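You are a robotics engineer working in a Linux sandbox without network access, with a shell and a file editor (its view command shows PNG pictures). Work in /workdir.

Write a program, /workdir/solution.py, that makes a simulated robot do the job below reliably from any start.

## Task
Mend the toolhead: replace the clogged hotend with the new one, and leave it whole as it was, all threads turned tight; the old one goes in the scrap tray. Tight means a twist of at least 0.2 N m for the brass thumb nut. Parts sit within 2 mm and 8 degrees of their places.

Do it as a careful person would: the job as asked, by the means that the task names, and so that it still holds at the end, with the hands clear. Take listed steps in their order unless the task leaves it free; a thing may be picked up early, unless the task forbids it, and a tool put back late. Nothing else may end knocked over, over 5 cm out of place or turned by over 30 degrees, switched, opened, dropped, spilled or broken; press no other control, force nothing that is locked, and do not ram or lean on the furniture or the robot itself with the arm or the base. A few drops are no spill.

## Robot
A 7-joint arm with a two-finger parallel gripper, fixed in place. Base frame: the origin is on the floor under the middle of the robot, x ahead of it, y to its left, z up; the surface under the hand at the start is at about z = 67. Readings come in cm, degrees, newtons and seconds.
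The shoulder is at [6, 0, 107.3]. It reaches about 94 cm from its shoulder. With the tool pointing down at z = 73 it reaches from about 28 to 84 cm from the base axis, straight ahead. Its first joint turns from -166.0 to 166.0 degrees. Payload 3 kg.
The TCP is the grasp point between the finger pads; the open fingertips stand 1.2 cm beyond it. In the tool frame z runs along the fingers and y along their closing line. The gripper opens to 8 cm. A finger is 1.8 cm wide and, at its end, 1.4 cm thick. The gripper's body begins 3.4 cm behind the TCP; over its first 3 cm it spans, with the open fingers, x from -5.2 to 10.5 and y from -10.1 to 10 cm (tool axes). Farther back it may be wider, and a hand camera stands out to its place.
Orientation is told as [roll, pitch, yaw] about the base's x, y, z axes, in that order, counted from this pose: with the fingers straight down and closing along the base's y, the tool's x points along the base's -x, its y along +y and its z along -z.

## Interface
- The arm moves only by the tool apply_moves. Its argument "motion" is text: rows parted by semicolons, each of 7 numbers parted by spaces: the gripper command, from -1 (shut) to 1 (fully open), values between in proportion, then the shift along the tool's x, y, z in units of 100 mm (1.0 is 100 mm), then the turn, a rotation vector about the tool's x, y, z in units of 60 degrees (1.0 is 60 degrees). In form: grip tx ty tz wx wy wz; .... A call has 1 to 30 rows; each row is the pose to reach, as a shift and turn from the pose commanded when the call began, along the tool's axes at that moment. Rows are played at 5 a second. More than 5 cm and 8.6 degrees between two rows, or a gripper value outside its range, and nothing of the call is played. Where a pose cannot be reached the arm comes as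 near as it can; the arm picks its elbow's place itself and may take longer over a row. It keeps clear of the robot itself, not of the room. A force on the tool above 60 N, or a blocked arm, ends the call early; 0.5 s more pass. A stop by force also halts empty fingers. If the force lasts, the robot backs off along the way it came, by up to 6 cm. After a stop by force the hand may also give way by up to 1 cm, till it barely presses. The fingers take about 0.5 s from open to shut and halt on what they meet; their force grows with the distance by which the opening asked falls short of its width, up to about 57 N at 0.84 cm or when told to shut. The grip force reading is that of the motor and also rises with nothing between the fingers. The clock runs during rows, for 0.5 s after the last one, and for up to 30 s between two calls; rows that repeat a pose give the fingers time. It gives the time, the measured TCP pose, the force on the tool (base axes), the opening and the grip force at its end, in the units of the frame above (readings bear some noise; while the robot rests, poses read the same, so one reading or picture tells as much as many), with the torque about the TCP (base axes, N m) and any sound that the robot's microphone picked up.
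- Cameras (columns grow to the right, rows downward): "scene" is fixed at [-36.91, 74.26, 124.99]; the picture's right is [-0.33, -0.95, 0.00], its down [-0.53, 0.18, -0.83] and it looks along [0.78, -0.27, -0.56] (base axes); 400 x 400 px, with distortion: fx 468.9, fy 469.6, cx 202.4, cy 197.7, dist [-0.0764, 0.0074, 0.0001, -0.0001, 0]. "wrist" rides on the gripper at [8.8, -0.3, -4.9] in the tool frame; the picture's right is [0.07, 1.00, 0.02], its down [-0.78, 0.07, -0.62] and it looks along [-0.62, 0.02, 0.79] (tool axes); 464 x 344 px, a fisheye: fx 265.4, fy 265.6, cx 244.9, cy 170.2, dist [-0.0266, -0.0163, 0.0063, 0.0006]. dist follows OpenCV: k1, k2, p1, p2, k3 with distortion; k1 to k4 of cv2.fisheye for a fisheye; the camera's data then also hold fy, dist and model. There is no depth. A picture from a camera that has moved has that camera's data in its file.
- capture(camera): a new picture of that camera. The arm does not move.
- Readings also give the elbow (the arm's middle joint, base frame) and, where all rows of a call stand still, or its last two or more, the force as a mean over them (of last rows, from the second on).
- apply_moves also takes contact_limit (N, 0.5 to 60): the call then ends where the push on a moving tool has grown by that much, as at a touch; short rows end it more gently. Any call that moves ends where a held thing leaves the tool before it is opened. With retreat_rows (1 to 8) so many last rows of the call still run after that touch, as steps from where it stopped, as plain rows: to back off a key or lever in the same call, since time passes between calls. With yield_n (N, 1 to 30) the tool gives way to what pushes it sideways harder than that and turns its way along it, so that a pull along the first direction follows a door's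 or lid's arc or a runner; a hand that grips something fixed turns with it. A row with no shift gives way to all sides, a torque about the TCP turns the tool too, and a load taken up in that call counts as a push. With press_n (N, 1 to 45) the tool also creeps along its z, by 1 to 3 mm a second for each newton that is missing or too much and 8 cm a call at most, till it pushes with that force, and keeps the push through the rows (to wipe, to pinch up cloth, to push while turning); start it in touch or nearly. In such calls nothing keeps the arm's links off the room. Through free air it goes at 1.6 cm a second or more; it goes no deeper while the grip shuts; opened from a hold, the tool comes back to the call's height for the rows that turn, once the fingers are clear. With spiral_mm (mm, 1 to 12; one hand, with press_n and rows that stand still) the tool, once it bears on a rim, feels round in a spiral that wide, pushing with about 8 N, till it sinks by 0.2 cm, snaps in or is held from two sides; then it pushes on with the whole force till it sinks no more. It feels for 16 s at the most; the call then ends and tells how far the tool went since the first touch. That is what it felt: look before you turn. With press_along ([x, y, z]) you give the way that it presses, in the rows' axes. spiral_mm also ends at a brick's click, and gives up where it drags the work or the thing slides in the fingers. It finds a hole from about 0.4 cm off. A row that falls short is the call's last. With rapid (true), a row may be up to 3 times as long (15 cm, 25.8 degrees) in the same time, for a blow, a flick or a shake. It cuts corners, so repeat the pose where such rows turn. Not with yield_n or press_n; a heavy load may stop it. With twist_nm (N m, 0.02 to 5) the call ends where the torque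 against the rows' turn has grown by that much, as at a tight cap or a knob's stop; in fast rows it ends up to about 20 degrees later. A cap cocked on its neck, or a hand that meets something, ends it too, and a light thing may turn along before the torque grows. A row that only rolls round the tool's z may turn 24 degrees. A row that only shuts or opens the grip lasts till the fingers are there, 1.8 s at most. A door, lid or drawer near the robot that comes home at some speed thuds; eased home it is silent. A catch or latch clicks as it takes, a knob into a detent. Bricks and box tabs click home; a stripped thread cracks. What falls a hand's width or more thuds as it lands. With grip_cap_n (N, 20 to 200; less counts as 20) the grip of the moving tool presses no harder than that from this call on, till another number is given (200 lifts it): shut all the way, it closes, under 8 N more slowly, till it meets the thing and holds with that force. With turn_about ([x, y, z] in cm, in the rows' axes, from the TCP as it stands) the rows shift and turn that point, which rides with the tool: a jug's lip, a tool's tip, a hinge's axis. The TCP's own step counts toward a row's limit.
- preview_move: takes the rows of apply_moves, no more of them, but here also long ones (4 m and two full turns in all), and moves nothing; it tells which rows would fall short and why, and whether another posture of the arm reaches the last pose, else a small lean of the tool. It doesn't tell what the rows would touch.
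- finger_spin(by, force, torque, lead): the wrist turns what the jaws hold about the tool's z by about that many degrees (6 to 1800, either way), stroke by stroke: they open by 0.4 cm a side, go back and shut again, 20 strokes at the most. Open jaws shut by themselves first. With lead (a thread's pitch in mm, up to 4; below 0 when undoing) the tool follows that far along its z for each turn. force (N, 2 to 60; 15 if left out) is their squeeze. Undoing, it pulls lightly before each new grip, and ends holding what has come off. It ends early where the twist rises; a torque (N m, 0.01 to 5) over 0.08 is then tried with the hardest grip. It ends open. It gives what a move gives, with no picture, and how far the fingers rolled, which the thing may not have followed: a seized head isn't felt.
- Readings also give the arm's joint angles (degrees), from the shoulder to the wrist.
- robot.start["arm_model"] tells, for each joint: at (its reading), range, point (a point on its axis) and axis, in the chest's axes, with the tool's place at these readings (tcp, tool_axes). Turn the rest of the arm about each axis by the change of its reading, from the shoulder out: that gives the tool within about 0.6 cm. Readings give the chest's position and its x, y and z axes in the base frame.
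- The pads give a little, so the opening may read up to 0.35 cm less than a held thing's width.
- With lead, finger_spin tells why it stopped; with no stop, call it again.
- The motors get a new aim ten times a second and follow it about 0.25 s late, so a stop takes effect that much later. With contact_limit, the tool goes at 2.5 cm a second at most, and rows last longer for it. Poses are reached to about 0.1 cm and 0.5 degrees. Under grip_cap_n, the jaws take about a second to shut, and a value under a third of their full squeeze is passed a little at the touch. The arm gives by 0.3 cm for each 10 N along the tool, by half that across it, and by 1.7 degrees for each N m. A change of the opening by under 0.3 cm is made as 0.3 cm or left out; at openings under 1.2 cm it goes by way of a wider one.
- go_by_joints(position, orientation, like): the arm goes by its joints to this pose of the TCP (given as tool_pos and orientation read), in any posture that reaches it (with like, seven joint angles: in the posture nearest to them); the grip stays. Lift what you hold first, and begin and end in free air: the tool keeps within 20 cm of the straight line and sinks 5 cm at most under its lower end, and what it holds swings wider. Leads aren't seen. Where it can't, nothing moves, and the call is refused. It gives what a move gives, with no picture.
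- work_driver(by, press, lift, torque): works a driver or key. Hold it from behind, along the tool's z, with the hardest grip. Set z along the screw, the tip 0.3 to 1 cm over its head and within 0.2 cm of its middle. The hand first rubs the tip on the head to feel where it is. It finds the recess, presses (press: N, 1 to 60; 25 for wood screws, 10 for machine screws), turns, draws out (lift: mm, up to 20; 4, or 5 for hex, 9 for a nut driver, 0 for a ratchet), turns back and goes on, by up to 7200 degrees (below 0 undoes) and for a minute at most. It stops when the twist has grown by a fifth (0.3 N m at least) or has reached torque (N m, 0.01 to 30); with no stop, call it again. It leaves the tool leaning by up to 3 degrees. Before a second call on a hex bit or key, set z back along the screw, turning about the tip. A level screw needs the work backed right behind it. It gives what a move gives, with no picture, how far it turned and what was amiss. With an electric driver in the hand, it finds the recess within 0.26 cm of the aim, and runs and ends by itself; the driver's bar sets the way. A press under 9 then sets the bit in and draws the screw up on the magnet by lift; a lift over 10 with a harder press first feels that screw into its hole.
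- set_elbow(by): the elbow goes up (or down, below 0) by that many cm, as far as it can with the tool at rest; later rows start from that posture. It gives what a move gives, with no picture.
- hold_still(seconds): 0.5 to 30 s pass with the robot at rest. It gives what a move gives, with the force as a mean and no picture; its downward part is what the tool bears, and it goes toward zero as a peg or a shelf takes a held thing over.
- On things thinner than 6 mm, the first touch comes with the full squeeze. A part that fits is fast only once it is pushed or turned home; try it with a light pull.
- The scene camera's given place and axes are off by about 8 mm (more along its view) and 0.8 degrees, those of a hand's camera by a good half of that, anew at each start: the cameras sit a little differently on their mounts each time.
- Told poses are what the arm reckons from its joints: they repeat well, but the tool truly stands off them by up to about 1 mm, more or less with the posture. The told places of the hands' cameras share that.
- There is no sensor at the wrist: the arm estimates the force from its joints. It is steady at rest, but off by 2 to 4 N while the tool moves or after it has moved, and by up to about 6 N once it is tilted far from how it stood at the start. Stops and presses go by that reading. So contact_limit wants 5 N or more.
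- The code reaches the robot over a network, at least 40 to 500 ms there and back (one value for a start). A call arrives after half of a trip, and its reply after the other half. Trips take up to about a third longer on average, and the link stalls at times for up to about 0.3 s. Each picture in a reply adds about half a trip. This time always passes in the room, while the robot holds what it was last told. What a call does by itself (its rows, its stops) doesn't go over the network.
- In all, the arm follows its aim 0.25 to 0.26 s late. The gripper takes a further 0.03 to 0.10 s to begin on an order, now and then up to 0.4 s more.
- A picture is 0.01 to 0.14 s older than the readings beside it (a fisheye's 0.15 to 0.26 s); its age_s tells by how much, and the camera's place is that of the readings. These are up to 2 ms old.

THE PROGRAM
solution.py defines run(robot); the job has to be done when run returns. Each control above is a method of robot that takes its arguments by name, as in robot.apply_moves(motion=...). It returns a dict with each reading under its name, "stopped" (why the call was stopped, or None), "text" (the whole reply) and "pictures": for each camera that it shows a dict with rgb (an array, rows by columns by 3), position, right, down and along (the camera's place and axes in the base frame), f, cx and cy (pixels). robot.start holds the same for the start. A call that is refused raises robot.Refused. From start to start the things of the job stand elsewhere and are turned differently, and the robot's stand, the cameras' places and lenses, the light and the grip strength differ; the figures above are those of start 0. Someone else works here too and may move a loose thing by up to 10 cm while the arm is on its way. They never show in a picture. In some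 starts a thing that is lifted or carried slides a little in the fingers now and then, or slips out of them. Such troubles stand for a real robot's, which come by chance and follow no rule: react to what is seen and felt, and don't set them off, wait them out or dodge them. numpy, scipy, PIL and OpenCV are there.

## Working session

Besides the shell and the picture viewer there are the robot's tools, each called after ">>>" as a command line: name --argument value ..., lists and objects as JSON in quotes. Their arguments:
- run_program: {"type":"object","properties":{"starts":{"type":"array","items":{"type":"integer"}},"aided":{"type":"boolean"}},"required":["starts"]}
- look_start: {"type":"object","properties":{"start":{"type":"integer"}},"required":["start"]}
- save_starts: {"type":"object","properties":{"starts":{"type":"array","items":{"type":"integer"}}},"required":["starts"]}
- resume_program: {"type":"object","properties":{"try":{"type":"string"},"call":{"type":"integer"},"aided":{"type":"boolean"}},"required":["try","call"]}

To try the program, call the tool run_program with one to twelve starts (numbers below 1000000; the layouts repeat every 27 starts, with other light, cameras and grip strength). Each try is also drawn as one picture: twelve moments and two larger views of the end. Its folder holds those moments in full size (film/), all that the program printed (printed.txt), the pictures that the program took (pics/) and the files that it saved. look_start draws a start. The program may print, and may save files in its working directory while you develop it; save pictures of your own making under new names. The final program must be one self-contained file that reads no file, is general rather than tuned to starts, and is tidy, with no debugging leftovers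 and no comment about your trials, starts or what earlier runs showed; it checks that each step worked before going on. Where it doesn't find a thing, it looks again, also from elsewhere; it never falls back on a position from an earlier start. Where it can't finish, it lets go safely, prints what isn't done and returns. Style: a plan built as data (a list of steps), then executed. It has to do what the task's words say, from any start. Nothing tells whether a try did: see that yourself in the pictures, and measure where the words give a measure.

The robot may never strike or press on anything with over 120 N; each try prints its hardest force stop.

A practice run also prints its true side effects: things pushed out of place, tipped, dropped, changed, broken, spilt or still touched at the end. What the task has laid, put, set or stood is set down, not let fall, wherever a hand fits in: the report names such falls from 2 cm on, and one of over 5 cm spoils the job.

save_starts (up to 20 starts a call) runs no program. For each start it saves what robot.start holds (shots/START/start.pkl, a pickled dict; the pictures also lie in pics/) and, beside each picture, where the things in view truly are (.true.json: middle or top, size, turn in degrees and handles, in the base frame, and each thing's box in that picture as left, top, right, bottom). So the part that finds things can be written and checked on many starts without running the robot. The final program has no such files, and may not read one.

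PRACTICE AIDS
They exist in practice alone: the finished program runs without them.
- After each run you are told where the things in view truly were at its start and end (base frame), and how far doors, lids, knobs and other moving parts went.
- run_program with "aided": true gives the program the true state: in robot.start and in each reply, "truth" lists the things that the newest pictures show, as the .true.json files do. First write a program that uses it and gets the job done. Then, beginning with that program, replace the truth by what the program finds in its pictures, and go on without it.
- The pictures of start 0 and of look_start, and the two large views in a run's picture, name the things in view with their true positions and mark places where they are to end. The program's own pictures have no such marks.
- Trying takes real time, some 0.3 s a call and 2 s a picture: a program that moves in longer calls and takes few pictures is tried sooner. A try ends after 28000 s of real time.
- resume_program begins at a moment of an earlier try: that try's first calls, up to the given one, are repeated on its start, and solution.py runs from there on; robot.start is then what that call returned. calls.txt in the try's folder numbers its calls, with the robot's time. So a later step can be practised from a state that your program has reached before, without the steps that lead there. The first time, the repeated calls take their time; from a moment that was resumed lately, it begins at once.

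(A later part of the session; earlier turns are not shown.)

```bash
cd /workdir && cat src/50_arm.py src/60_handler.py
```

```text
# ---------------------------------------------------------------- the arm

SHOULDER = np.array([6.0, 0.0, 107.3])
WRIST_MIDDLE, WRIST_PLAY = -45.0, 140.0  # the last joint's range, less a margin
MAST_FREE = 98.0                         # up to this bearing the forearm is clear of the stand's mast
OVER_THE_MAST = [(170, 48, 4, 0), (170, 48, 40, -45), (170, 31, 79, -95), (70, 31, 79, -95), (70, 50, 4, 10)]


class Setback(Exception):
    """A step has not worked, and may be tried again."""


def upright(point, yaw, lean=0.0, roll=0.0):
    """A tool pose with the fingers down. The camera looks along yaw; a lean raises it."""
    return shift(*point) @ turn(z=yaw) @ DOWN @ turn(x=roll) @ turn(y=lean)


def yaw_and_tilt(tool):
    """A tool pose's turn about the vertical, and its tilt as a rotation vector."""
    rotation = Rotation.from_matrix((tool @ DOWN)[:3, :3])
    yaw = 2 * np.degrees(np.arctan2(*rotation.as_quat()[2:]))
    return yaw, (Rotation.from_euler("z", -yaw, degrees=True) * rotation).as_rotvec(degrees=True)


def wrist_angle(tool, near=WRIST_MIDDLE):
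    """About where the last joint stands in a tool pose."""
    return near + wrap(heading(tool[:3, 3] - SHOULDER) - yaw_and_tilt(tool)[0] - near)


def outstretched(tool):
    """Whether a tool pose takes the wrist too far from the shoulder."""
    outward, fingers = (tool[:3, 3] - SHOULDER) * [1, 1, 0], tool[:3, 2]
    wrist = tool[:3, 3] - 20.7 * fingers - 8.8 * unit(outward - fingers * (fingers @ outward))
    return norm(wrist - SHOULDER) > 70.4


def comfortable(tool):
    """Whether the arm reaches a tool pose well within its joints' ranges."""
    outward = unit((tool[:3, 3] - SHOULDER) * [1, 1, 0])
    return (tool[2, 2] < -0.65 and tool[:3, 2] @ outward > -0.42 and not outstretched(tool)
            and abs(wrist_angle(tool) - WRIST_MIDDLE) < WRIST_PLAY)


def within_reach(tool, pivot):
    """The tool pose, leant about a point by as much as the arm needs to get there."""
    axis = unit(np.cross(pivot - SHOULDER, UP))
    poses = [shift(*pivot) @ turn(*angle * axis) @ shift(*-pivot) @ tool for angle in range(0, 30, 2)]
    return next((pose for pose in poses if not outstretched(pose)), poses[-1])


class Arm:
    """Moves the hand by poses in the base frame, and keeps the latest readings."""

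    def __init__(self, robot):
        self.robot, self.reading = robot, robot.start
        self.aim = self.pose                     # the pose last commanded
        self.opening = self.reading["grip_width"]  # the opening last commanded
        self.eye = np.eye(4)                     # the camera's true pose against its told one

    @property
    def pose(self):
        return tool_pose(self.reading)

    def look(self):
        self.reading = self.robot.hold_still(seconds=0.5)
        picture = self.robot.capture(camera="wrist")["pictures"]["wrist"]
        keep(picture, self)  #dev
        return View(picture, hand(self.pose, self.reading["grip_width"]), self.eye)

    def play(self, rows, **options):
        """Plays rows of (opening, shift, turn) in cm and degrees; tells whether all were played."""
        rows = np.array(rows, float)
        scaled = rows / [4, 10, 10, 10, 60, 60, 60] - [1, 0, 0, 0, 0, 0, 0]
        scaled[:, 0] = np.clip(scaled[:, 0], -1, 1)
        motion = "; ".join(" ".join(f"{value:.5f}" for value in row) for row in scaled)
        self.reading = self.robot.apply_moves(motion=motion, **options)
        self.opening = rows[-1, 0]
        self.aim = self.aim @ shift(*rows[-1, 1:4]) @ turn(*rows[-1, 4:])
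        off = inv(self.aim) @ self.pose
        played = not self.reading["stopped"] and norm(off[:3, 3]) < 0.8 and np.trace(off) > 3.995
        if not played:
            self.aim = self.pose
        return played

    def open(self, opening):
        self.play([(opening, 0, 0, 0, 0, 0, 0)])
        return self.reading["grip_width"]

    def line(self, goal, pace):
        """Poses, a row apart, to the goal; the hand turns the way that its last joint allows."""
        (yaw, tilt), (_, last_tilt) = yaw_and_tilt(self.aim), yaw_and_tilt(goal)
        here, way = self.aim[:3, 3], goal[:3, 3] - self.aim[:3, 3]
        swing = (wrap(heading(goal[:3, 3] - SHOULDER) - heading(here - SHOULDER))
                 + wrist_angle(self.aim, self.reading["joint angles"][6]) - wrist_angle(goal))
        count = int(max(norm(way) / pace, np.hypot(swing, norm(last_tilt - tilt)) / 7.5)) + 1
        return [shift(*here + part * way) @ turn(z=yaw + part * swing)
                @ turn(*tilt + part * (last_tilt - tilt)) @ DOWN for part in np.linspace(0, 1, count + 1)]

    def follow(self, poses, pace, **options):
        """Goes through the poses at up to pace cm a row; tells whether it has arrived."""
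        path = [self.aim]
        for pose in poses:
            way = pose[:3, 3] - path[-1][:3, 3]
            count = int(norm(way) / pace / 1.2) + 1
            path += [shift(*way * (step / count - 1)) @ pose for step in range(1, count + 1)]
        for first in range(1, len(path), 30):
            steps = [inv(self.aim) @ pose for pose in path[first:first + 30]]
            rows = [(self.opening, *step[:3, 3], *Rotation.from_matrix(step[:3, :3]).as_rotvec(degrees=True))
                    for step in steps]
            if not self.play(rows, **options):
                return False
        return True

    def move(self, goal, pace=3.5, **options):
        return self.follow(self.line(goal, pace)[1:], pace, **options)

    def feel(self, goal, pace=0.3, limit=6.0):
        """Moves gently to the goal, or till it touches something; tells whether it has arrived."""
        for _ in range(3):
            before = self.pose[:3, 3]
            if self.move(goal, pace, contact_limit=limit):
                return True
            if norm(self.pose[:3, 3] - before) < 0.1:
                break
        return False

    def approach(self, goal, heights):
        """Comes down over the goal by these heights, and learns meanwhile by how much the arm
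        falls beside its aim. Gives the aim that makes up for it."""
        aim = goal
        for height in heights:
            if self.feel(shift(z=height) @ aim):
                aim = shift(*0.8 * (goal - self.pose)[:2, 3]) @ aim
        return aim

    def swing(self, bearing, reach, height, lean):
        """Goes by the joints, elbow up, to a place that is counted from the shoulder."""
        tool = upright(SHOULDER + apply(turn(z=bearing), [reach, 0, height]), bearing, lean)
        angles = Rotation.from_matrix((tool @ DOWN)[:3, :3]).as_euler("xyz", degrees=True)
        self.reading = self.robot.go_by_joints(position=tool[:3, 3].tolist(), orientation=angles.tolist(),
                                               like=[float(bearing), 0, 0, 110, 0, 60, 0])
        self.aim = self.pose

    def swing_round(self, *place):
        """Likewise, but over the stand's mast if the arm is behind it."""
        try:
            self.swing(*place)
        except self.robot.Refused:
            if heading(self.aim[:3, 3] - SHOULDER) < MAST_FREE:
                raise
            for stop in [*OVER_THE_MAST, place]:
                self.swing(*stop)


# ---------------------------------------------------------------- handling things

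FIRM, LIGHT = 0.9, 0.45  # how far under a thing's width the fingers are sent, for two strengths
LEANS = (-28, 48)        # how far the hand can lean with its fingertips on the bench

# Where the toolhead is looked for: degrees round from where the hand starts, and cm from the shoulder.
SCAN = [(swing, 50) for swing in (0, -28, 28, -56, 56)] + [(swing, 44) for swing in range(70, -99, -28)]
# Places to look from, in the toolhead's frame: x, y, z, yaw and lean of the hand.
MEASURING_VIEWS = [(0, 0, 17, 0, 0), (1, -1, 11, -50, 0), (0, 0, 12, 0, -15), (2, 0, 10, 0, 0),
                   (0, 0, 12, 0, 20), (0, 1, 11, 70, 0), (-1, 0, 11, 140, 0)]
SURVEY_VIEWS = [(-1, 10, 24, 0, 0), (-5, 8, 24, 0, 20), (-5, -10, 24, 0, 20), (-1, -12, 24, 0, 0)]
SEARCH_VIEWS = [(2, -4, 16, 90, 10), (0, 0, 18, 160, 10), (2, 6, 16, -50, 10), (0, -20, 20, 60, 10)]


class Handler:
    """Finds, takes, carries and sets down the parts."""

    def __init__(self, robot):
        self.arm = Arm(robot)
        self.home = self.arm.pose[:3, 3]
        self.scene = None
        self.held, self.grip, self.width = None, None, 0.0  # grip: its pose in the tool's frame
        self.missed = []  # the tool poses of grips that have failed

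    def hull(self, opening):
        """Points on the hand and on what it holds, in the tool's frame."""
        bodies = hand(np.eye(4), opening) + [(CAMERA, np.eye(4))]
        if self.held:
            bodies.append((self.held.shape, self.grip))
        return np.vstack([apply(pose, shape.skin) for shape, pose in bodies])

    def check_hold(self):
        """Keeps track of the held part, and notices when it has left the fingers."""
        part, reading = self.held, self.arm.reading
        if not part:
            return
        part.pose = self.arm.pose @ self.grip
        if "left the tool" in str(reading["stopped"]) or reading["grip_width"] < self.width - 0.4:
            self.width = self.arm.open(0.0)
            if self.width < 0.25:
                self.held = None
                raise Setback(f"the {part.name} has slipped out of the fingers")

    def travel(self, goal):
        """Goes to the goal, or stops above it, rising no more than it takes to clear everything."""
        pace = 2.0 if self.held else 3.5
        heights = self.scene.heights(but=self.held, margin=0.75)
        hull = self.hull(max(self.arm.opening, self.arm.reading["grip_width"]))
        path = np.array(self.arm.line(goal, pace))
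        needed = path[:, 2, 3] + [self.scene.sink(heights, apply(pose, hull)) + 0.7 for pose in path]
        needed = ndimage.maximum_filter1d(needed, 3)
        arch = np.minimum(np.maximum.accumulate(needed), np.maximum.accumulate(needed[::-1])[::-1])
        path[:, 2, 3] = np.maximum(path[:, 2, 3], arch)
        arrived = self.arm.follow(path, pace)
        self.check_hold()
        if not arrived:
            raise Setback("the arm has not got where it was sent")

    def look_from(self, x, y, z, yaw, lean):
        if not self.held:
            self.arm.opening = 8.0
        head = self.scene.head
        self.travel(within_reach(head @ upright((x, y, z), yaw, lean), apply(head, (x, y, 0))))
        return self.arm.look()

    def look_at(self, part, yaw=0):
        x, y, _ = apply(inv(self.scene.head), part.pose[:3, 3]) + apply(turn(z=yaw), [1.5, 0, 0])
        return self.look_from(x, y, 6 + part.shape.radius, yaw, 0)

    def find(self, part):
        """Looks for the part where it was, then all over the bench; a new place is checked closely."""
        before = part.pose
        views = itertools.chain([] if before is None else [self.look_at(part)],
                                (self.look_from(*place) for place in SURVEY_VIEWS + SEARCH_VIEWS))
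        for view in views:
            if not self.scene.locate(part, [view]):
                continue
            truth(part)  #dev
            if before is not None and np.allclose(part.pose, before, atol=0.25):
                return
            side = self.look_at(part, 60)
            helpful = [side] if self.scene.locate(part, [side]) else []
            if self.scene.locate(part, helpful + [self.look_at(part)]) or helpful:
                truth(part)  #dev
                return
        part.pose = None
        raise Setback(f"the {part.name} is nowhere to be seen")

    def choose_grip(self, part):
        """The best grip that leaves the hand clear: the part's pose in it, its width, the opening."""
        heights, options = self.scene.heights(but=part, margin=CELL), []
        hulls = {}
        for drawback, grip, width in part.grips():
            tool = part.pose @ inv(grip)
            if not comfortable(tool):
                continue
            drawback += 0.02 * abs(wrist_angle(tool)) + 100 * (not part.is_square(part.gripped(grip)))
            drawback += 60 * sum(np.allclose(tool, missed, atol=0.3) for missed in self.missed)
            for gap, short in itertools.product((1.2, 0.6), (0, 0.2, 0.4, 0.6)):
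                if width + gap not in hulls:
                    hulls[width + gap] = self.hull(width + gap)
                sink = self.scene.sink(heights, apply(tool @ shift(z=-short), hulls[width + gap])) + 0.1
                cost = drawback + 60 * short - 20 * gap + 2000 * max(sink, 0)
                options.append((cost, sink, shift(z=short) @ grip, width, width + gap))
        cost, sink, *choice = min(options, key=lambda option: option[0], default=(0, 1))
        log("grip", part.name, cost, sink, choice)  #dev
        if sink > 0.5:
            raise Setback(f"there is no room for the fingers at the {part.name}")
        return choice

    def take(self, part):
        """Picks the part up from wherever it lies now."""
        if self.held is part:
            return
        self.find(part)
        grip, width, self.arm.opening = self.choose_grip(part)
        self.travel(part.pose @ inv(grip) @ shift(z=-3.5))
        if not self.scene.confirm(part, [self.arm.look()]):
            raise Setback(f"the {part.name} is no longer where it was")
        truth(part)  #dev
        grip, width, self.arm.opening = self.choose_grip(part)
        tool = part.pose @ inv(grip)
        self.travel(tool @ shift(z=-2.5))
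        self.arm.feel(tool @ shift(z=-2.0), 0.5)
        self.arm.feel(tool, 0.4)
        short = norm((self.arm.pose - tool)[:3, 3])
        if short > 0.35 or abs(self.arm.open(width - FIRM) - width) > 0.45:
            self.missed.append(tool)
            self.back_off(width + 1.2)
            raise Setback(f"the fingers have not got hold of the {part.name}")
        self.hold(part)
        lifted = self.arm.feel(shift(z=1.6) @ self.arm.aim, 0.4, 15)
        self.check_hold()
        if not lifted:
            self.arm.feel(tool)
            self.let_go()
            raise Setback(f"the {part.name} is caught")

    def hold(self, part):
        self.held, self.width = part, self.arm.reading["grip_width"]
        self.grip = part.gripped(inv(self.arm.pose) @ part.pose)

    def check_grip(self, view):
        """Measures how the held part sits in the fingers, where it may have slid; tells whether
        it could be made out."""
        self.check_hold()
        grip = self.scene.in_hand(self.held, view, self.arm.pose, self.grip)
        if grip is not None:
            self.grip = self.held.gripped(grip)
            self.check_hold()  #dev
            truth(self.held)  #dev
        return grip is not None

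    def back_off(self, opening):
        self.arm.open(opening)
        self.arm.move(self.arm.aim @ shift(z=-3.0), 1.5)

    def let_go(self):
        self.check_hold()
        self.held = None
        self.back_off(self.width + 1.0)

    def set_down(self, place):
        """Lowers the held part onto the place, as upright as the hand allows, and lets go."""
        self.check_grip(self.arm.look())
        part, up = self.held, self.grip[:3, 2]
        lean = np.clip(np.degrees(np.arctan2(up[0], -up[2])), *LEANS)
        roll = np.clip(-np.degrees(np.arcsin(up[1])), -15, 15)
        heights, hull = self.scene.heights(but=part), self.hull(self.width + 1.0)
        options = []
        for yaw in range(0, 360, 10):
            tool = within_reach(place @ upright((0, 0, 0), yaw, lean, roll), place[:3, 3])
            lowest = apply(tool, hull)[:, 2].min()
            tool = shift(*(place - tool @ self.grip)[:2, 3], place[2, 3] - lowest) @ tool
            askew = angle_between((tool @ self.grip)[:3, 1], self.scene.head[:3, 1])
            sink = self.scene.sink(heights, apply(tool, hull))
            options.append((askew + 500 * max(sink, 0) + 1000 * (not comfortable(tool)), tool))
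        tool = min(options, key=lambda option: option[0])[1]
        self.travel(shift(z=1.2) @ tool)
        self.arm.feel(shift(z=0.5) @ tool, 0.5)
        self.arm.feel(shift(z=-1.0) @ tool, 0.2)
        self.check_hold()
        high = (self.arm.pose - tool)[2, 3]
        log("set_down", part.name, lean, roll, high)  #dev
        if not -0.8 < high < 0.8:
            self.arm.move(shift(z=2) @ self.arm.aim)
            return False
        self.let_go()
        return True

    def set_aside(self, part):
        """Puts the part on a free place of the bench."""
        self.take(part)
        place = self.scene.free_place(part)
        if place is None:
            raise Setback("there is no free place on the bench")
        if not self.set_down(place):
            self.scene.bare &= norm(apply(self.scene.head, self.scene.cells) - place[:3, 3], axis=-1) > 3
            raise Setback(f"something is in the way under the {part.name}")

    def take_square(self, part):
        """Gets the part into the grip in which it is fitted, by way of the bench if need be."""
        for _ in range(5):
            self.take(part)
            if self.check_grip(self.arm.look()) and part.is_square(self.grip):
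                return
            self.set_aside(part)
        raise Setback(f"the {part.name} cannot be taken squarely")

    def insert(self, part, seat, depth, nudges, took=lambda: True):
        """Lowers the part to a seat, given in the toolhead's frame, that it enters by depth.
        Where it stands on an edge instead, or took() denies, it is tried a little to the side."""
        self.take_square(part)
        above = shift(z=depth + 0.7) @ self.scene.head @ seat
        self.travel(above @ inv(self.grip))
        for nudge in nudges:
            self.arm.feel(above @ inv(self.grip), 0.5)
            view = self.arm.look()
            if not (self.check_grip(view) and part.is_square(self.grip)):
                break
            goal = self.scene.head_in(view) @ shift(*nudge) @ seat @ inv(self.grip)
            aim = self.arm.approach(goal, [depth + 0.45, depth + 0.2])
            self.arm.feel(shift(z=-0.35) @ aim, 0.15, 7)
            self.check_hold()
            log("insert", part.name, nudge, (inv(self.scene.head) @ self.arm.pose - inv(self.scene.head) @ goal)[:3, 3])  #dev
            truth(part)  #dev
            if (self.arm.pose - goal)[2, 3] < 0.2 and took():
                return
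            self.arm.feel(shift(z=(goal - self.arm.aim)[2, 3] + depth + 0.7) @ self.arm.aim, 0.5, 20)
        self.set_aside(part)
        raise Setback(f"the {part.name} has not gone into its place")
```

```bash
cd /workdir && cat src/70_job.py src/80_plan.py
```

```text
# ---------------------------------------------------------------- the steps of the job

STROKE = np.linspace(0, 239, 11)  # the rows of one stroke of the wrist
PITCH = 0.088                     # of the studs, at the design's size
TIGHT = 0.33                      # N m; well over the 0.2 asked, as the reading is noisy


class Job(Handler):

    def find_toolhead(self):
        """Looks round for the toolhead, and takes its size from two more views at different heights."""
        bearing = min(heading(self.home - SHOULDER), MAST_FREE)
        self.arm.open(8.0)
        for swing, reach in SCAN:
            self.arm.swing_round(min(bearing + swing, MAST_FREE), reach, (self.home - SHOULDER)[2], 10)
            views = [self.arm.look()]
            palette = Palette(views[0])
            poses = [spot_toolhead(views[0], palette)]
            for above in ((0, -3, 27), (0, 3, 17)):
                if poses[-1] is not None:
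                    self.arm.move(poses[-1] @ upright(above, 0, 10))
                    views.append(self.arm.look())
                    poses.append(spot_toolhead(views[-1], palette))
            if poses[-1] is None:
                continue
            far, near = ((pose - view.pose)[:3, 3] for pose, view in zip(poses[1:], views[1:]))
            size = (views[2].pose - views[1].pose)[:3, 3] @ (far - near) / norm(far - near) ** 2
            log("size", size)  #dev
            if 0.8 < size < 1.25:
                self.scene = Scene(shift(*(size - 1) * near) @ poses[-1], size, palette)
                return
        raise Setback("the toolhead is nowhere to be seen")

    def measure_toolhead(self):
        """Fits the toolhead's pose and size, and the camera's seat on the hand, to views from all
        round; a touch on the fan gives the height."""
        views = [self.look_from(*place) for place in MEASURING_VIEWS]
        self.calibrate(views, 0.0, 0.7, (14, 10, 6, 4, 3))
        self.arm.opening = 0.0
        touch = self.scene.head @ upright((0, 0, self.scene.size * (POST_TOP + FAN_TOP) + TIP), 90)
        self.travel(shift(z=1.5) @ touch)
        self.arm.feel(shift(z=-1.2) @ touch, 0.2)
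        self.arm.move(shift(z=-0.12) @ self.arm.aim)
        rise = (self.arm.pose - touch)[2, 3]
        self.arm.move(shift(z=4) @ touch)
        if abs(rise) > 1.0:
            raise Setback("the fan is not felt where it is seen")
        self.calibrate(views, rise, 0.003, (8, 4, 2, 2))
        self.scene.palette.learn(views, self.scene.bodies())

    def calibrate(self, views, rise, doubt, reaches):
        """Renews the scene from the views; the fan's top is higher by rise, give or take doubt."""
        scene, eye, top = self.scene, self.arm.eye, POST_TOP + FAN_TOP
        fan = scene.head @ shift(z=scene.size * top + rise)

        def build(x):
            for view in views:
                view.eye = eye @ shift(*x[5:8]) @ turn(*x[8:11])
            return assembly(fan @ shift(*x[:3]) @ turn(z=x[3]) @ grow(scene.size + x[4]) @ shift(z=-top), x[11:])

        spread = [0.6, 0.6, doubt, 2, 0.03] + [0.5] * 3 + [0.6] * 3 + [0.1] * 2
        x, confirmed = fit(views, build, spread, reaches, scene.bodies()[-1:])
        log("calibrate", rise, x, confirmed)  #dev
        if confirmed < 0.45:
            raise Setback("the views of the toolhead do not agree")
        size = scene.size + x[4]
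        self.scene = Scene(build(x)[0][1] @ grow(1 / size), size, scene.palette)
        self.arm.eye = views[0].eye
        truth(self.scene.parts["shroud"])  #dev

    def survey(self):
        """Maps the bench, and makes sure that the tray and the new hotend are there."""
        scene, new = self.scene, self.scene.parts["new hotend"]
        views = [self.look_from(*place) for place in SURVEY_VIEWS]
        scene.map_bench(views)
        more = (self.look_from(*place) for place in SEARCH_VIEWS)
        if not any(scene.measure_tray(view) for view in itertools.chain(views, more)):
            raise Setback("the scrap tray is nowhere to be seen")
        if not any(scene.locate(new, [view]) for view in views[::-1]):
            self.find(new)
        truth(new), truth(scene.parts["scrap tray"])  #dev
        scene.map_bench(views)

    def at_nut(self, nut, wrist=None, yaw=0.0, deeper=0.0):
        """Brings the open fingers round a nut on its stud, with their tips just above the fan."""
        size = self.scene.size
        point = (*nut.seat[:2, 3], size * (POST_TOP + FAN_TOP) + TIP + 0.12 - deeper)
        if wrist is not None:
            yaw = wrist_angle(self.scene.head @ upright(point, 0)) - wrist
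        tool = self.scene.head @ upright(point, yaw)
        self.width = size * nut.holds[0][1]
        self.arm.open(self.width + 0.8)
        if norm((self.arm.aim - tool)[:2, 3]) > 0.4:
            self.travel(tool)
        else:
            self.arm.move(shift(z=max((tool - self.arm.aim)[2, 3], 0)) @ self.arm.aim)
            self.arm.move(shift(z=(self.arm.aim - tool)[2, 3]) @ tool)
        if not self.arm.feel(tool, 0.4):
            self.back_off(self.width + 1.2)
            raise Setback(f"the fingers do not get round the {nut.name}")

    def stroke(self, sense, squeeze, **options):
        """Opens the fingers, winds them back, grips the nut and turns it (sense 1 does it up)."""
        rows = [(self.width + 0.7, 0, 0, 0, 0, 0, -sense * angle) for angle in STROKE]
        rows += [(self.width - squeeze, 0, 0, 0, 0, 0, -sense * angle) for angle in STROKE[::-1]]
        return self.arm.play(rows, **options)

    def on_thread(self, pull):
        """Whether the gripped nut resists a light pull. If it doesn't, it stays lifted."""
        aim = self.arm.aim
        self.arm.follow([shift(z=pull) @ aim] * 2, 1.0)
        lag = pull - (self.arm.pose - aim)[2, 3]
        log("lag", lag, self.arm.reading["wrist_force"], nutz())  #dev
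        held_back = lag > 0.35 * pull or not self.arm.move(shift(z=1.2) @ aim, 0.3, contact_limit=8)
        if held_back:
            self.arm.move(aim)
        return held_back

    def unscrew(self, nut):
        """Breaks the nut loose with a deep grip, then turns it by strokes till it lifts off."""
        self.at_nut(nut, yaw=60, deeper=0.5)
        if abs(self.arm.open(self.width - FIRM) - self.width) > 0.4:
            raise Setback(f"the {nut.name} is not between the fingers")
        self.arm.move(self.arm.aim @ turn(z=-60))
        self.at_nut(nut, WRIST_MIDDLE - 120)
        for _ in range(24):
            if not self.stroke(-1, FIRM):
                break
            if not self.on_thread(0.45):
                nut.pose = self.scene.head @ shift(*nut.seat[:2, 3], self.scene.size * STUD_TOP + 1.1)
                self.hold(nut)
                self.check_hold()
                return
        raise Setback(f"the {nut.name} has not come off")

    def scrap(self, part):
        """Lays the part in the scrap tray."""
        bin_ = self.scene.parts["scrap tray"]
        self.take(part)
        self.find(bin_)
        if not self.set_down(shift(*bin_.pose[:2, 3], self.scene.bench + 0.4)):
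            raise Setback("the tray's floor is not where it was expected")
        self.find(part)
        if norm((part.pose - bin_.pose)[:2, 3]) > 3:
            raise Setback(f"the {part.name} is not in the tray")

    def refit(self, part):
        """Puts the hotend or the shroud in its place, and checks how it sits."""
        self.insert(part, part.seat, self.scene.size * part.entry, part.nudges)
        self.let_go()
        view = self.look_from(2, 0, 9, 0, 0)
        seen = self.scene.confirm(part, [view])
        off = inv(self.scene.head_in(view) @ part.seat) @ part.pose
        log("sits", part.name, seen, off[:3, 3], angle_between(off[:3, 2], UP))  #dev
        truth(part)  #dev
        if not seen or norm(off[:3, 3]) > 0.3 or angle_between(off[:3, 2], UP) > 7:
            raise Setback(f"the {part.name} does not sit right")
        part.pose = self.scene.head @ part.seat

    def start_nut(self, nut):
        """Sets the nut on its stud and turns it, still in the same grip, till the thread holds."""
        def caught():
            axis, pressed = shift(*nut.pose[:3, 3]), shift(z=-0.12) @ self.arm.aim
            angles = np.linspace(0, wrist_angle(pressed) - WRIST_MIDDLE - 120, 30)
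            self.arm.follow([axis @ turn(z=angle) @ inv(axis) @ pressed for angle in angles], 1.0)
            self.arm.move(shift(z=0.08) @ self.arm.aim)
            self.check_hold()
            return self.on_thread(0.4)

        top = shift(*nut.seat[:2, 3], self.scene.size * STUD_TOP - 0.1) @ turn(z=135)
        self.insert(nut, top, 0.1, nut.nudges, caught)
        self.held, nut.pose = None, self.scene.head @ top

    def gap(self, nut):
        """How far the nut on its stud stands above its seat."""
        self.arm.open(self.width + 1.6)
        view = self.arm.look()
        seat = self.scene.head_in(view) @ nut.seat
        found = []
        for start in np.arange(0, 0.9, 0.2):
            def build(x):
                return [(nut.shape, seat @ shift(x[0], x[1], start + x[2]))]

            x, confirmed = fit([view], build, [0.004, 0.004, 0.2], (5, 3, 2), self.scene.bodies(but=nut))
            found.append((confirmed, start + x[2]))
        confirmed, gap = max(found)
        log("gap", nut.name, gap, confirmed, nutz())  #dev
        if confirmed < 0.25:
            raise Setback(f"the {nut.name} is not seen on its stud")
        nut.pose = self.scene.head @ nut.seat @ shift(z=gap)
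        return gap

    def run_down(self, nut):
        """Turns the nut down with so light a grip that the fingers slip once it is seated."""
        advance = self.scene.size * PITCH * STROKE[-1] / 360
        for _ in range(6):
            self.at_nut(nut, WRIST_MIDDLE + 120)
            gap = self.gap(nut)
            for _ in range(max(2, round(gap / advance) - 1)):
                if not self.stroke(1, LIGHT, twist_nm=0.45):
                    break
                log("stroke", self.arm.reading["torque"], nutz())  #dev
            if gap < 1.5 * advance:
                return
        raise Setback(f"the {nut.name} does not go down")

    def twists(self, count, step):
        """Turns on by small steps, and gives the twist felt after each."""
        for _ in range(count):
            self.arm.move(self.arm.aim @ turn(z=step))
            yield self.arm.reading["torque"][2]

    def tighten(self, nut):
        """Runs the nut down, then pulls it up with a deep, firm grip till it is felt to be tight."""
        self.run_down(nut)
        self.at_nut(nut, yaw=125, deeper=0.5)
        idle = np.mean(list(self.twists(8, 1.0)))
        self.arm.open(self.width - FIRM)
        felt = [0.0] * 3
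        for twist in self.twists(26, 2.5):
            felt.append(twist - idle)
            if np.mean(felt[-4:]) > TIGHT:
                break
        log("tight", idle, np.array(felt[3:]), nutz())  #dev
        self.back_off(self.width + 0.8)
        log("after", nutz())  #dev
        if np.mean(felt[-4:]) <= TIGHT and np.mean(felt[-16:]) < 0.28:
            raise Setback(f"the {nut.name} is not tight yet")
        print(f"{nut.name} tightened to about {np.mean(felt[-3:]):.2f} N m")

    def inspect(self):
        """Withdraws the hand, and checks from above that everything is where it belongs."""
        view = self.look_from(-2, 5, 20, 0, 5)
        for name in ("shroud", "right nut", "left nut"):
            if not self.scene.confirm(self.scene.parts[name], [view]):
                raise Setback(f"the {name} is not seen in its place")

    def give_up(self):
        """Sets down what is held, and takes the hand clear."""
        try:
            if self.held:
                self.set_aside(self.held)
        except (Setback, self.arm.robot.Refused):
            self.arm.feel(shift(z=-12) @ self.arm.aim, 0.5)
        self.arm.open(min(self.arm.reading["grip_width"] + 1.0, 8.0))
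        if self.scene:
            self.arm.move(shift(z=self.scene.bench + 20 - self.arm.aim[2, 3]) @ self.arm.aim)


# ---------------------------------------------------------------- the plan

PLAN = [
    ("find the toolhead", Job.find_toolhead),
    ("measure the toolhead", Job.measure_toolhead),
    ("look over the bench", Job.survey),
    ("unscrew the right nut", Job.unscrew, "right nut"),
    ("set the right nut aside", Job.set_aside, "right nut"),
    ("unscrew the left nut", Job.unscrew, "left nut"),
    ("set the left nut aside", Job.set_aside, "left nut"),
    ("take off the shroud", Job.set_aside, "shroud"),
    ("put the clogged hotend in the scrap tray", Job.scrap, "clogged hotend"),
    ("fit the new hotend", Job.refit, "new hotend"),
    ("put the shroud back", Job.refit, "shroud"),
    ("start the right nut", Job.start_nut, "right nut"),
    ("tighten the right nut", Job.tighten, "right nut"),
    ("start the left nut", Job.start_nut, "left nut"),
    ("tighten the left nut", Job.tighten, "left nut"),
    ("check the finished toolhead", Job.inspect),
]
ATTEMPTS = 6


def carry_out(job, what, step, *names):
    """Does one step of the plan, and again after a setback; tells whether it has worked."""
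    for _ in range(ATTEMPTS):
        try:
            log("=====", what)  #dev
            step(job, *(job.scene.parts[name] for name in names))
            return True
        except (Setback, job.arm.robot.Refused) as setback:
            print(f"{what}: {setback}")
    return False


def run(robot):
    job = Job(robot)
    DEV["job"] = job  #dev
    for done, step in enumerate(PLAN):
        if not carry_out(job, *step):
            job.give_up()
            print("Not done: " + "; ".join(what for what, *_ in PLAN[done:]))
            return
    print("The toolhead is mended.")
```

```bash
cd /workdir && ls runs | tail -30 && ls runs/027_start0 && grep -E "=====|PRINT|insert|sits|gap|tight|REFUS|est " runs/027_start0/log.txt | cut -c1-260
```

```text
017_start3
017_start4
017_start8
018_start13
018_start17
019_start17
019_start4
020_start17
020_start24
020_start26
020_start7
020_start8
020_start9
021_start17
021_start24
022_start17
022_start24
023_start17
023_start24
024_start17
024_start24
027_start0
027_start17
027_start4
028_start0
028_start10
028_start17
028_start18
028_start211
028_start213
calls.txt
film
film.png
log.txt
map.npz
pics
printed.txt
shots.pkl
solution.py
   0.0 ===== find the toolhead
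   9.9 ===== measure the toolhead
  32.8   est shroud [-0. -0.  4.] true [-0.07  0.01  4.04] err [ 0.07 -0.01 -0.04] dyaw 0.12 tilt 0.00 [70.3, 71.7]
  42.7   est shroud [0.   0.   3.97] true [-0.07  0.02  3.92] err [ 0.07 -0.02  0.05] dyaw 0.12 tilt 0.00 [70.3, 71.7]
  42.7 ===== look over the bench
  57.5   est new hotend [  6.82 -15.47   0.78] true [  6.65 -15.5    0.92] err [ 0.18  0.03 -0.14] dyaw 0.08 tilt 1.64 [67.0, 69.0]
  57.5   est scrap tray [-0.48 15.78  1.3 ] true [-0.61 15.67  1.32] err [ 0.13  0.11 -0.02] dyaw -0.59 tilt 0.00 [67.0, 69.8]
  57.5 ===== unscrew the right nut
 141.5 ===== set the right nut aside
 142.6   est right nut [ 0.05 -4.36  6.3 ] true [-0.1  -4.47  6.22] err [0.15 0.1  0.08] dyaw 122.30 tilt 0.88 [72.4, 74.1]
 155.1 ===== unscrew the left nut
 245.7 ===== set the left nut aside
 246.8   est left nut [0.08 4.4  6.28] true [-0.09  4.42  6.22] err [ 0.17 -0.02  0.06] dyaw -103.60 tilt 0.79 [72.4, 74.1]
 259.1 ===== take off the shroud
 262.4   est shroud [-0.07  0.    3.94] true [-0.13 -0.06  3.92] err [0.06 0.06 0.02] dyaw 0.21 tilt 0.19 [70.3, 71.7]
 265.4   est shroud [-0.12 -0.02  4.01] true [-0.13 -0.06  3.92] err [0.01 0.04 0.09] dyaw 0.01 tilt 0.33 [70.3, 71.7]
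 273.0   est shroud [-0.1  -0.05  5.54] true [-0.13 -0.06  5.42] err [0.02 0.01 0.12] dyaw 0.05 tilt 0.11 [71.8, 73.3]
 281.4 ===== put the clogged hotend in the scrap tray
 284.9   est scrap tray [-0.66 15.68  1.41] true [-0.61 15.67  1.32] err [-0.05  0.01  0.09] dyaw -0.80 tilt 2.07 [67.0, 69.8]
 288.4   est clogged hotend [ 0.02 -0.01  2.24] true [-0.13 -0.06  2.12] err [0.15 0.06 0.12] dyaw 0.24 tilt 1.58 [68.3, 70.2]
 291.6   est clogged hotend [-0.03  0.01  2.15] true [-0.13 -0.06  2.12] err [0.1  0.07 0.03] dyaw 0.45 tilt 6.23 [68.3, 70.2]
 303.2   est clogged hotend [-0.64 15.68  5.67] true [-0.67 15.59  5.62] err [0.03 0.09 0.05] dyaw 1.05 tilt 7.56 [71.5, 73.9]
 314.8   est clogged hotend [-0.45 15.73  1.44] true [-0.47 15.69  1.32] err [0.02 0.04 0.13] dyaw -0.12 tilt 1.51 [67.4, 69.4]
 314.8 ===== fit the new hotend
 319.3   est new hotend [  6.72 -15.47   0.82] true [  6.65 -15.5    0.92] err [ 0.07  0.03 -0.09] dyaw -0.39 tilt 0.93 [67.0, 69.0]
 326.8   est new hotend [  6.66 -15.48   0.96] true [  6.65 -15.5    0.92] err [0.01 0.02 0.04] dyaw -0.21 tilt 2.99 [67.0, 69.0]
 334.7   est new hotend [  6.72 -15.53   2.54] true [  6.65 -15.5    2.52] err [ 0.07 -0.04  0.02] dyaw -0.32 tilt 3.27 [68.6, 70.5]
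 342.4   est new hotend [ 0.01 -0.06  4.19] true [ 0.01 -0.05  4.12] err [-0.   -0.01  0.08] dyaw 0.17 tilt 0.25 [70.1, 72.4]
 349.6 insert new hotend (0, 0) [ 0.04 -0.    0.68]
 349.6   est new hotend [0.01 0.   2.8 ] true [ 0.01 -0.05  2.92] err [ 0.    0.05 -0.11] dyaw 0.16 tilt 0.34 [68.6, 71.4]
 352.7   est new hotend [ 0.11 -0.02  3.97] true [ 0.01 -0.05  4.32] err [ 0.1   0.02 -0.35] dyaw 0.04 tilt 0.60 [70.0, 72.8]
 360.9 insert new hotend (0, 0) [0.03 0.01 0.01]
 360.9   est new hotend [0.02 0.02 2.13] true [-0.13 -0.06  2.52] err [ 0.15  0.08 -0.39] dyaw 0.04 tilt 0.13 [68.2, 71.0]
 365.2 sits new hotend True [ 0.01 -0.02  0.06] 0.82
 365.2   est new hotend [ 0.   -0.01  2.19] true [-0.13 -0.06  2.12] err [0.13 0.05 0.07] dyaw -0.41 tilt 0.83 [68.3, 70.2]
 365.2 ===== put the shroud back
 368.2   est shroud [-10.99   0.     0.71] true [-11.08  -0.05   0.62] err [0.09 0.05 0.09] dyaw 0.41 tilt 0.17 [67.0, 68.4]
 371.2   est shroud [-10.99   0.01   0.69] true [-11.08  -0.05   0.62] err [0.09 0.06 0.07] dyaw 0.34 tilt 0.09 [67.0, 68.4]
 378.6   est shroud [-11.07   0.02   2.24] true [-11.08  -0.05   2.22] err [0.01 0.07 0.02] dyaw -0.45 tilt 0.58 [68.6, 70.0]
 382.9   est shroud [-0.08  0.    5.75] true [-0.13 -0.06  5.72] err [0.05 0.06 0.03] dyaw 0.15 tilt 0.20 [72.0, 73.5]
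 389.3 insert shroud (0, 0) [0.06 0.02 0.07]
 389.3   est shroud [0.05 0.03 3.98] true [ 0.01 -0.05  3.92] err [0.04 0.08 0.06] dyaw 0.15 tilt 0.20 [70.3, 71.7]
 393.6 sits shroud True [0.06 0.05 0.03] 0.25
 393.6   est shroud [0.06 0.05 3.95] true [0.07 0.03 3.92] err [-0.01  0.02  0.03] dyaw 0.22 tilt 0.24 [70.3, 71.7]
 393.6 ===== start the right nut
 396.7   est right nut [-8.91 -9.09  0.89] true [-8.93 -9.14  0.82] err [0.02 0.05 0.08] dyaw 122.30 tilt 0.24 [67.0, 68.7]
 400.4   est right nut [-8.95 -9.16  0.89] true [-8.93 -9.14  0.82] err [-0.01 -0.02  0.07] dyaw 122.30 tilt 0.66 [67.0, 68.7]
 407.8   est right nut [-8.96 -9.24  2.42] true [-8.93 -9.14  2.32] err [-0.03 -0.1   0.1 ] dyaw 152.30 tilt 0.45 [68.6, 70.3]
 413.7   est right nut [-0.06 -4.39  5.93] true [-0.26 -4.34  5.82] err [ 0.2  -0.05  0.11] dyaw 152.10 tilt 0.44 [72.1, 73.8]
 418.4 insert right nut (0, 0) [0.01 0.02 0.07]
 418.4   est right nut [ 0.09 -4.42  5.19] true [-0.04 -4.39  5.02] err [ 0.13 -0.03  0.17] dyaw 152.20 tilt 0.14 [71.3, 73.0]
 427.6 ===== tighten the right nut
 433.8 gap right nut 0.58 0.89 [(67.0, 54.0), (71.3, 107.0)]
 501.9 gap right nut 0.03 0.88 [(67.0, 54.0), (70.7, -7.0)]
 534.5 tight 0.00 [0.29 0.32 0.35 0.55] [(67.0, 54.0), (70.7, -14.0)]
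 536.6 PRINT right nut tightened to about 0.40 N m
 536.6 ===== start the left nut
 541.8   est left nut [-9.03  9.02  1.05] true [-8.94  8.91  0.82] err [-0.09  0.11  0.23] dyaw -104.70 tilt 0.37 [67.0, 68.7]
 546.1   est left nut [-8.99  8.94  0.92] true [-8.94  8.91  0.82] err [-0.05  0.03  0.1 ] dyaw -104.70 tilt 0.99 [67.0, 68.7]
 553.7   est left nut [-9.04  8.86  2.44] true [-8.94  8.91  2.32] err [-0.1  -0.05  0.13] dyaw -74.80 tilt 0.31 [68.6, 70.2]
 559.6   est left nut [-0.03  4.3   5.86] true [-0.16  4.34  5.72] err [ 0.12 -0.05  0.14] dyaw -74.71 tilt 0.37 [72.0, 73.7]
 563.3 insert left nut (0, 0) [-0.04  0.    0.23]
 563.3   est left nut [-0.02  4.33  5.34] true [-0.08  4.28  5.12] err [0.06 0.05 0.22] dyaw -75.71 tilt 0.37 [71.3, 73.2]
 566.1   est left nut [0.1  4.21 5.77] true [-0.    4.22  5.72] err [ 0.1  -0.01  0.05] dyaw -76.31 tilt 3.65 [71.8, 73.7]
 571.2 insert left nut (0, 0) [-0.   -0.03  0.06]
 571.2   est left nut [0.03 4.31 5.19] true [-0.08  4.28  5.02] err [0.11 0.03 0.17] dyaw -75.84 tilt 0.17 [71.3, 73.0]
 580.4 ===== tighten the left nut
 586.0 gap left nut 0.60 0.86 [(71.3, -17.0), (70.7, -14.0)]
 653.5 gap left nut 0.04 0.84 [(70.7, -153.0), (70.7, -14.0)]
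 694.6 tight 0.04 [ 0.24  0.38  0.05  0.16  0.11  0.15  0.25 -0.11 -0.17 -0.2   0.05  0.07  0.47  0.36  0.23  0.38] [(70.7, -161.0), (70.7, -14.0)]
 696.8 PRINT left nut tightened to about 0.33 N m
 696.8 ===== check the finished toolhead
 701.5 PRINT The toolhead is mended.
```

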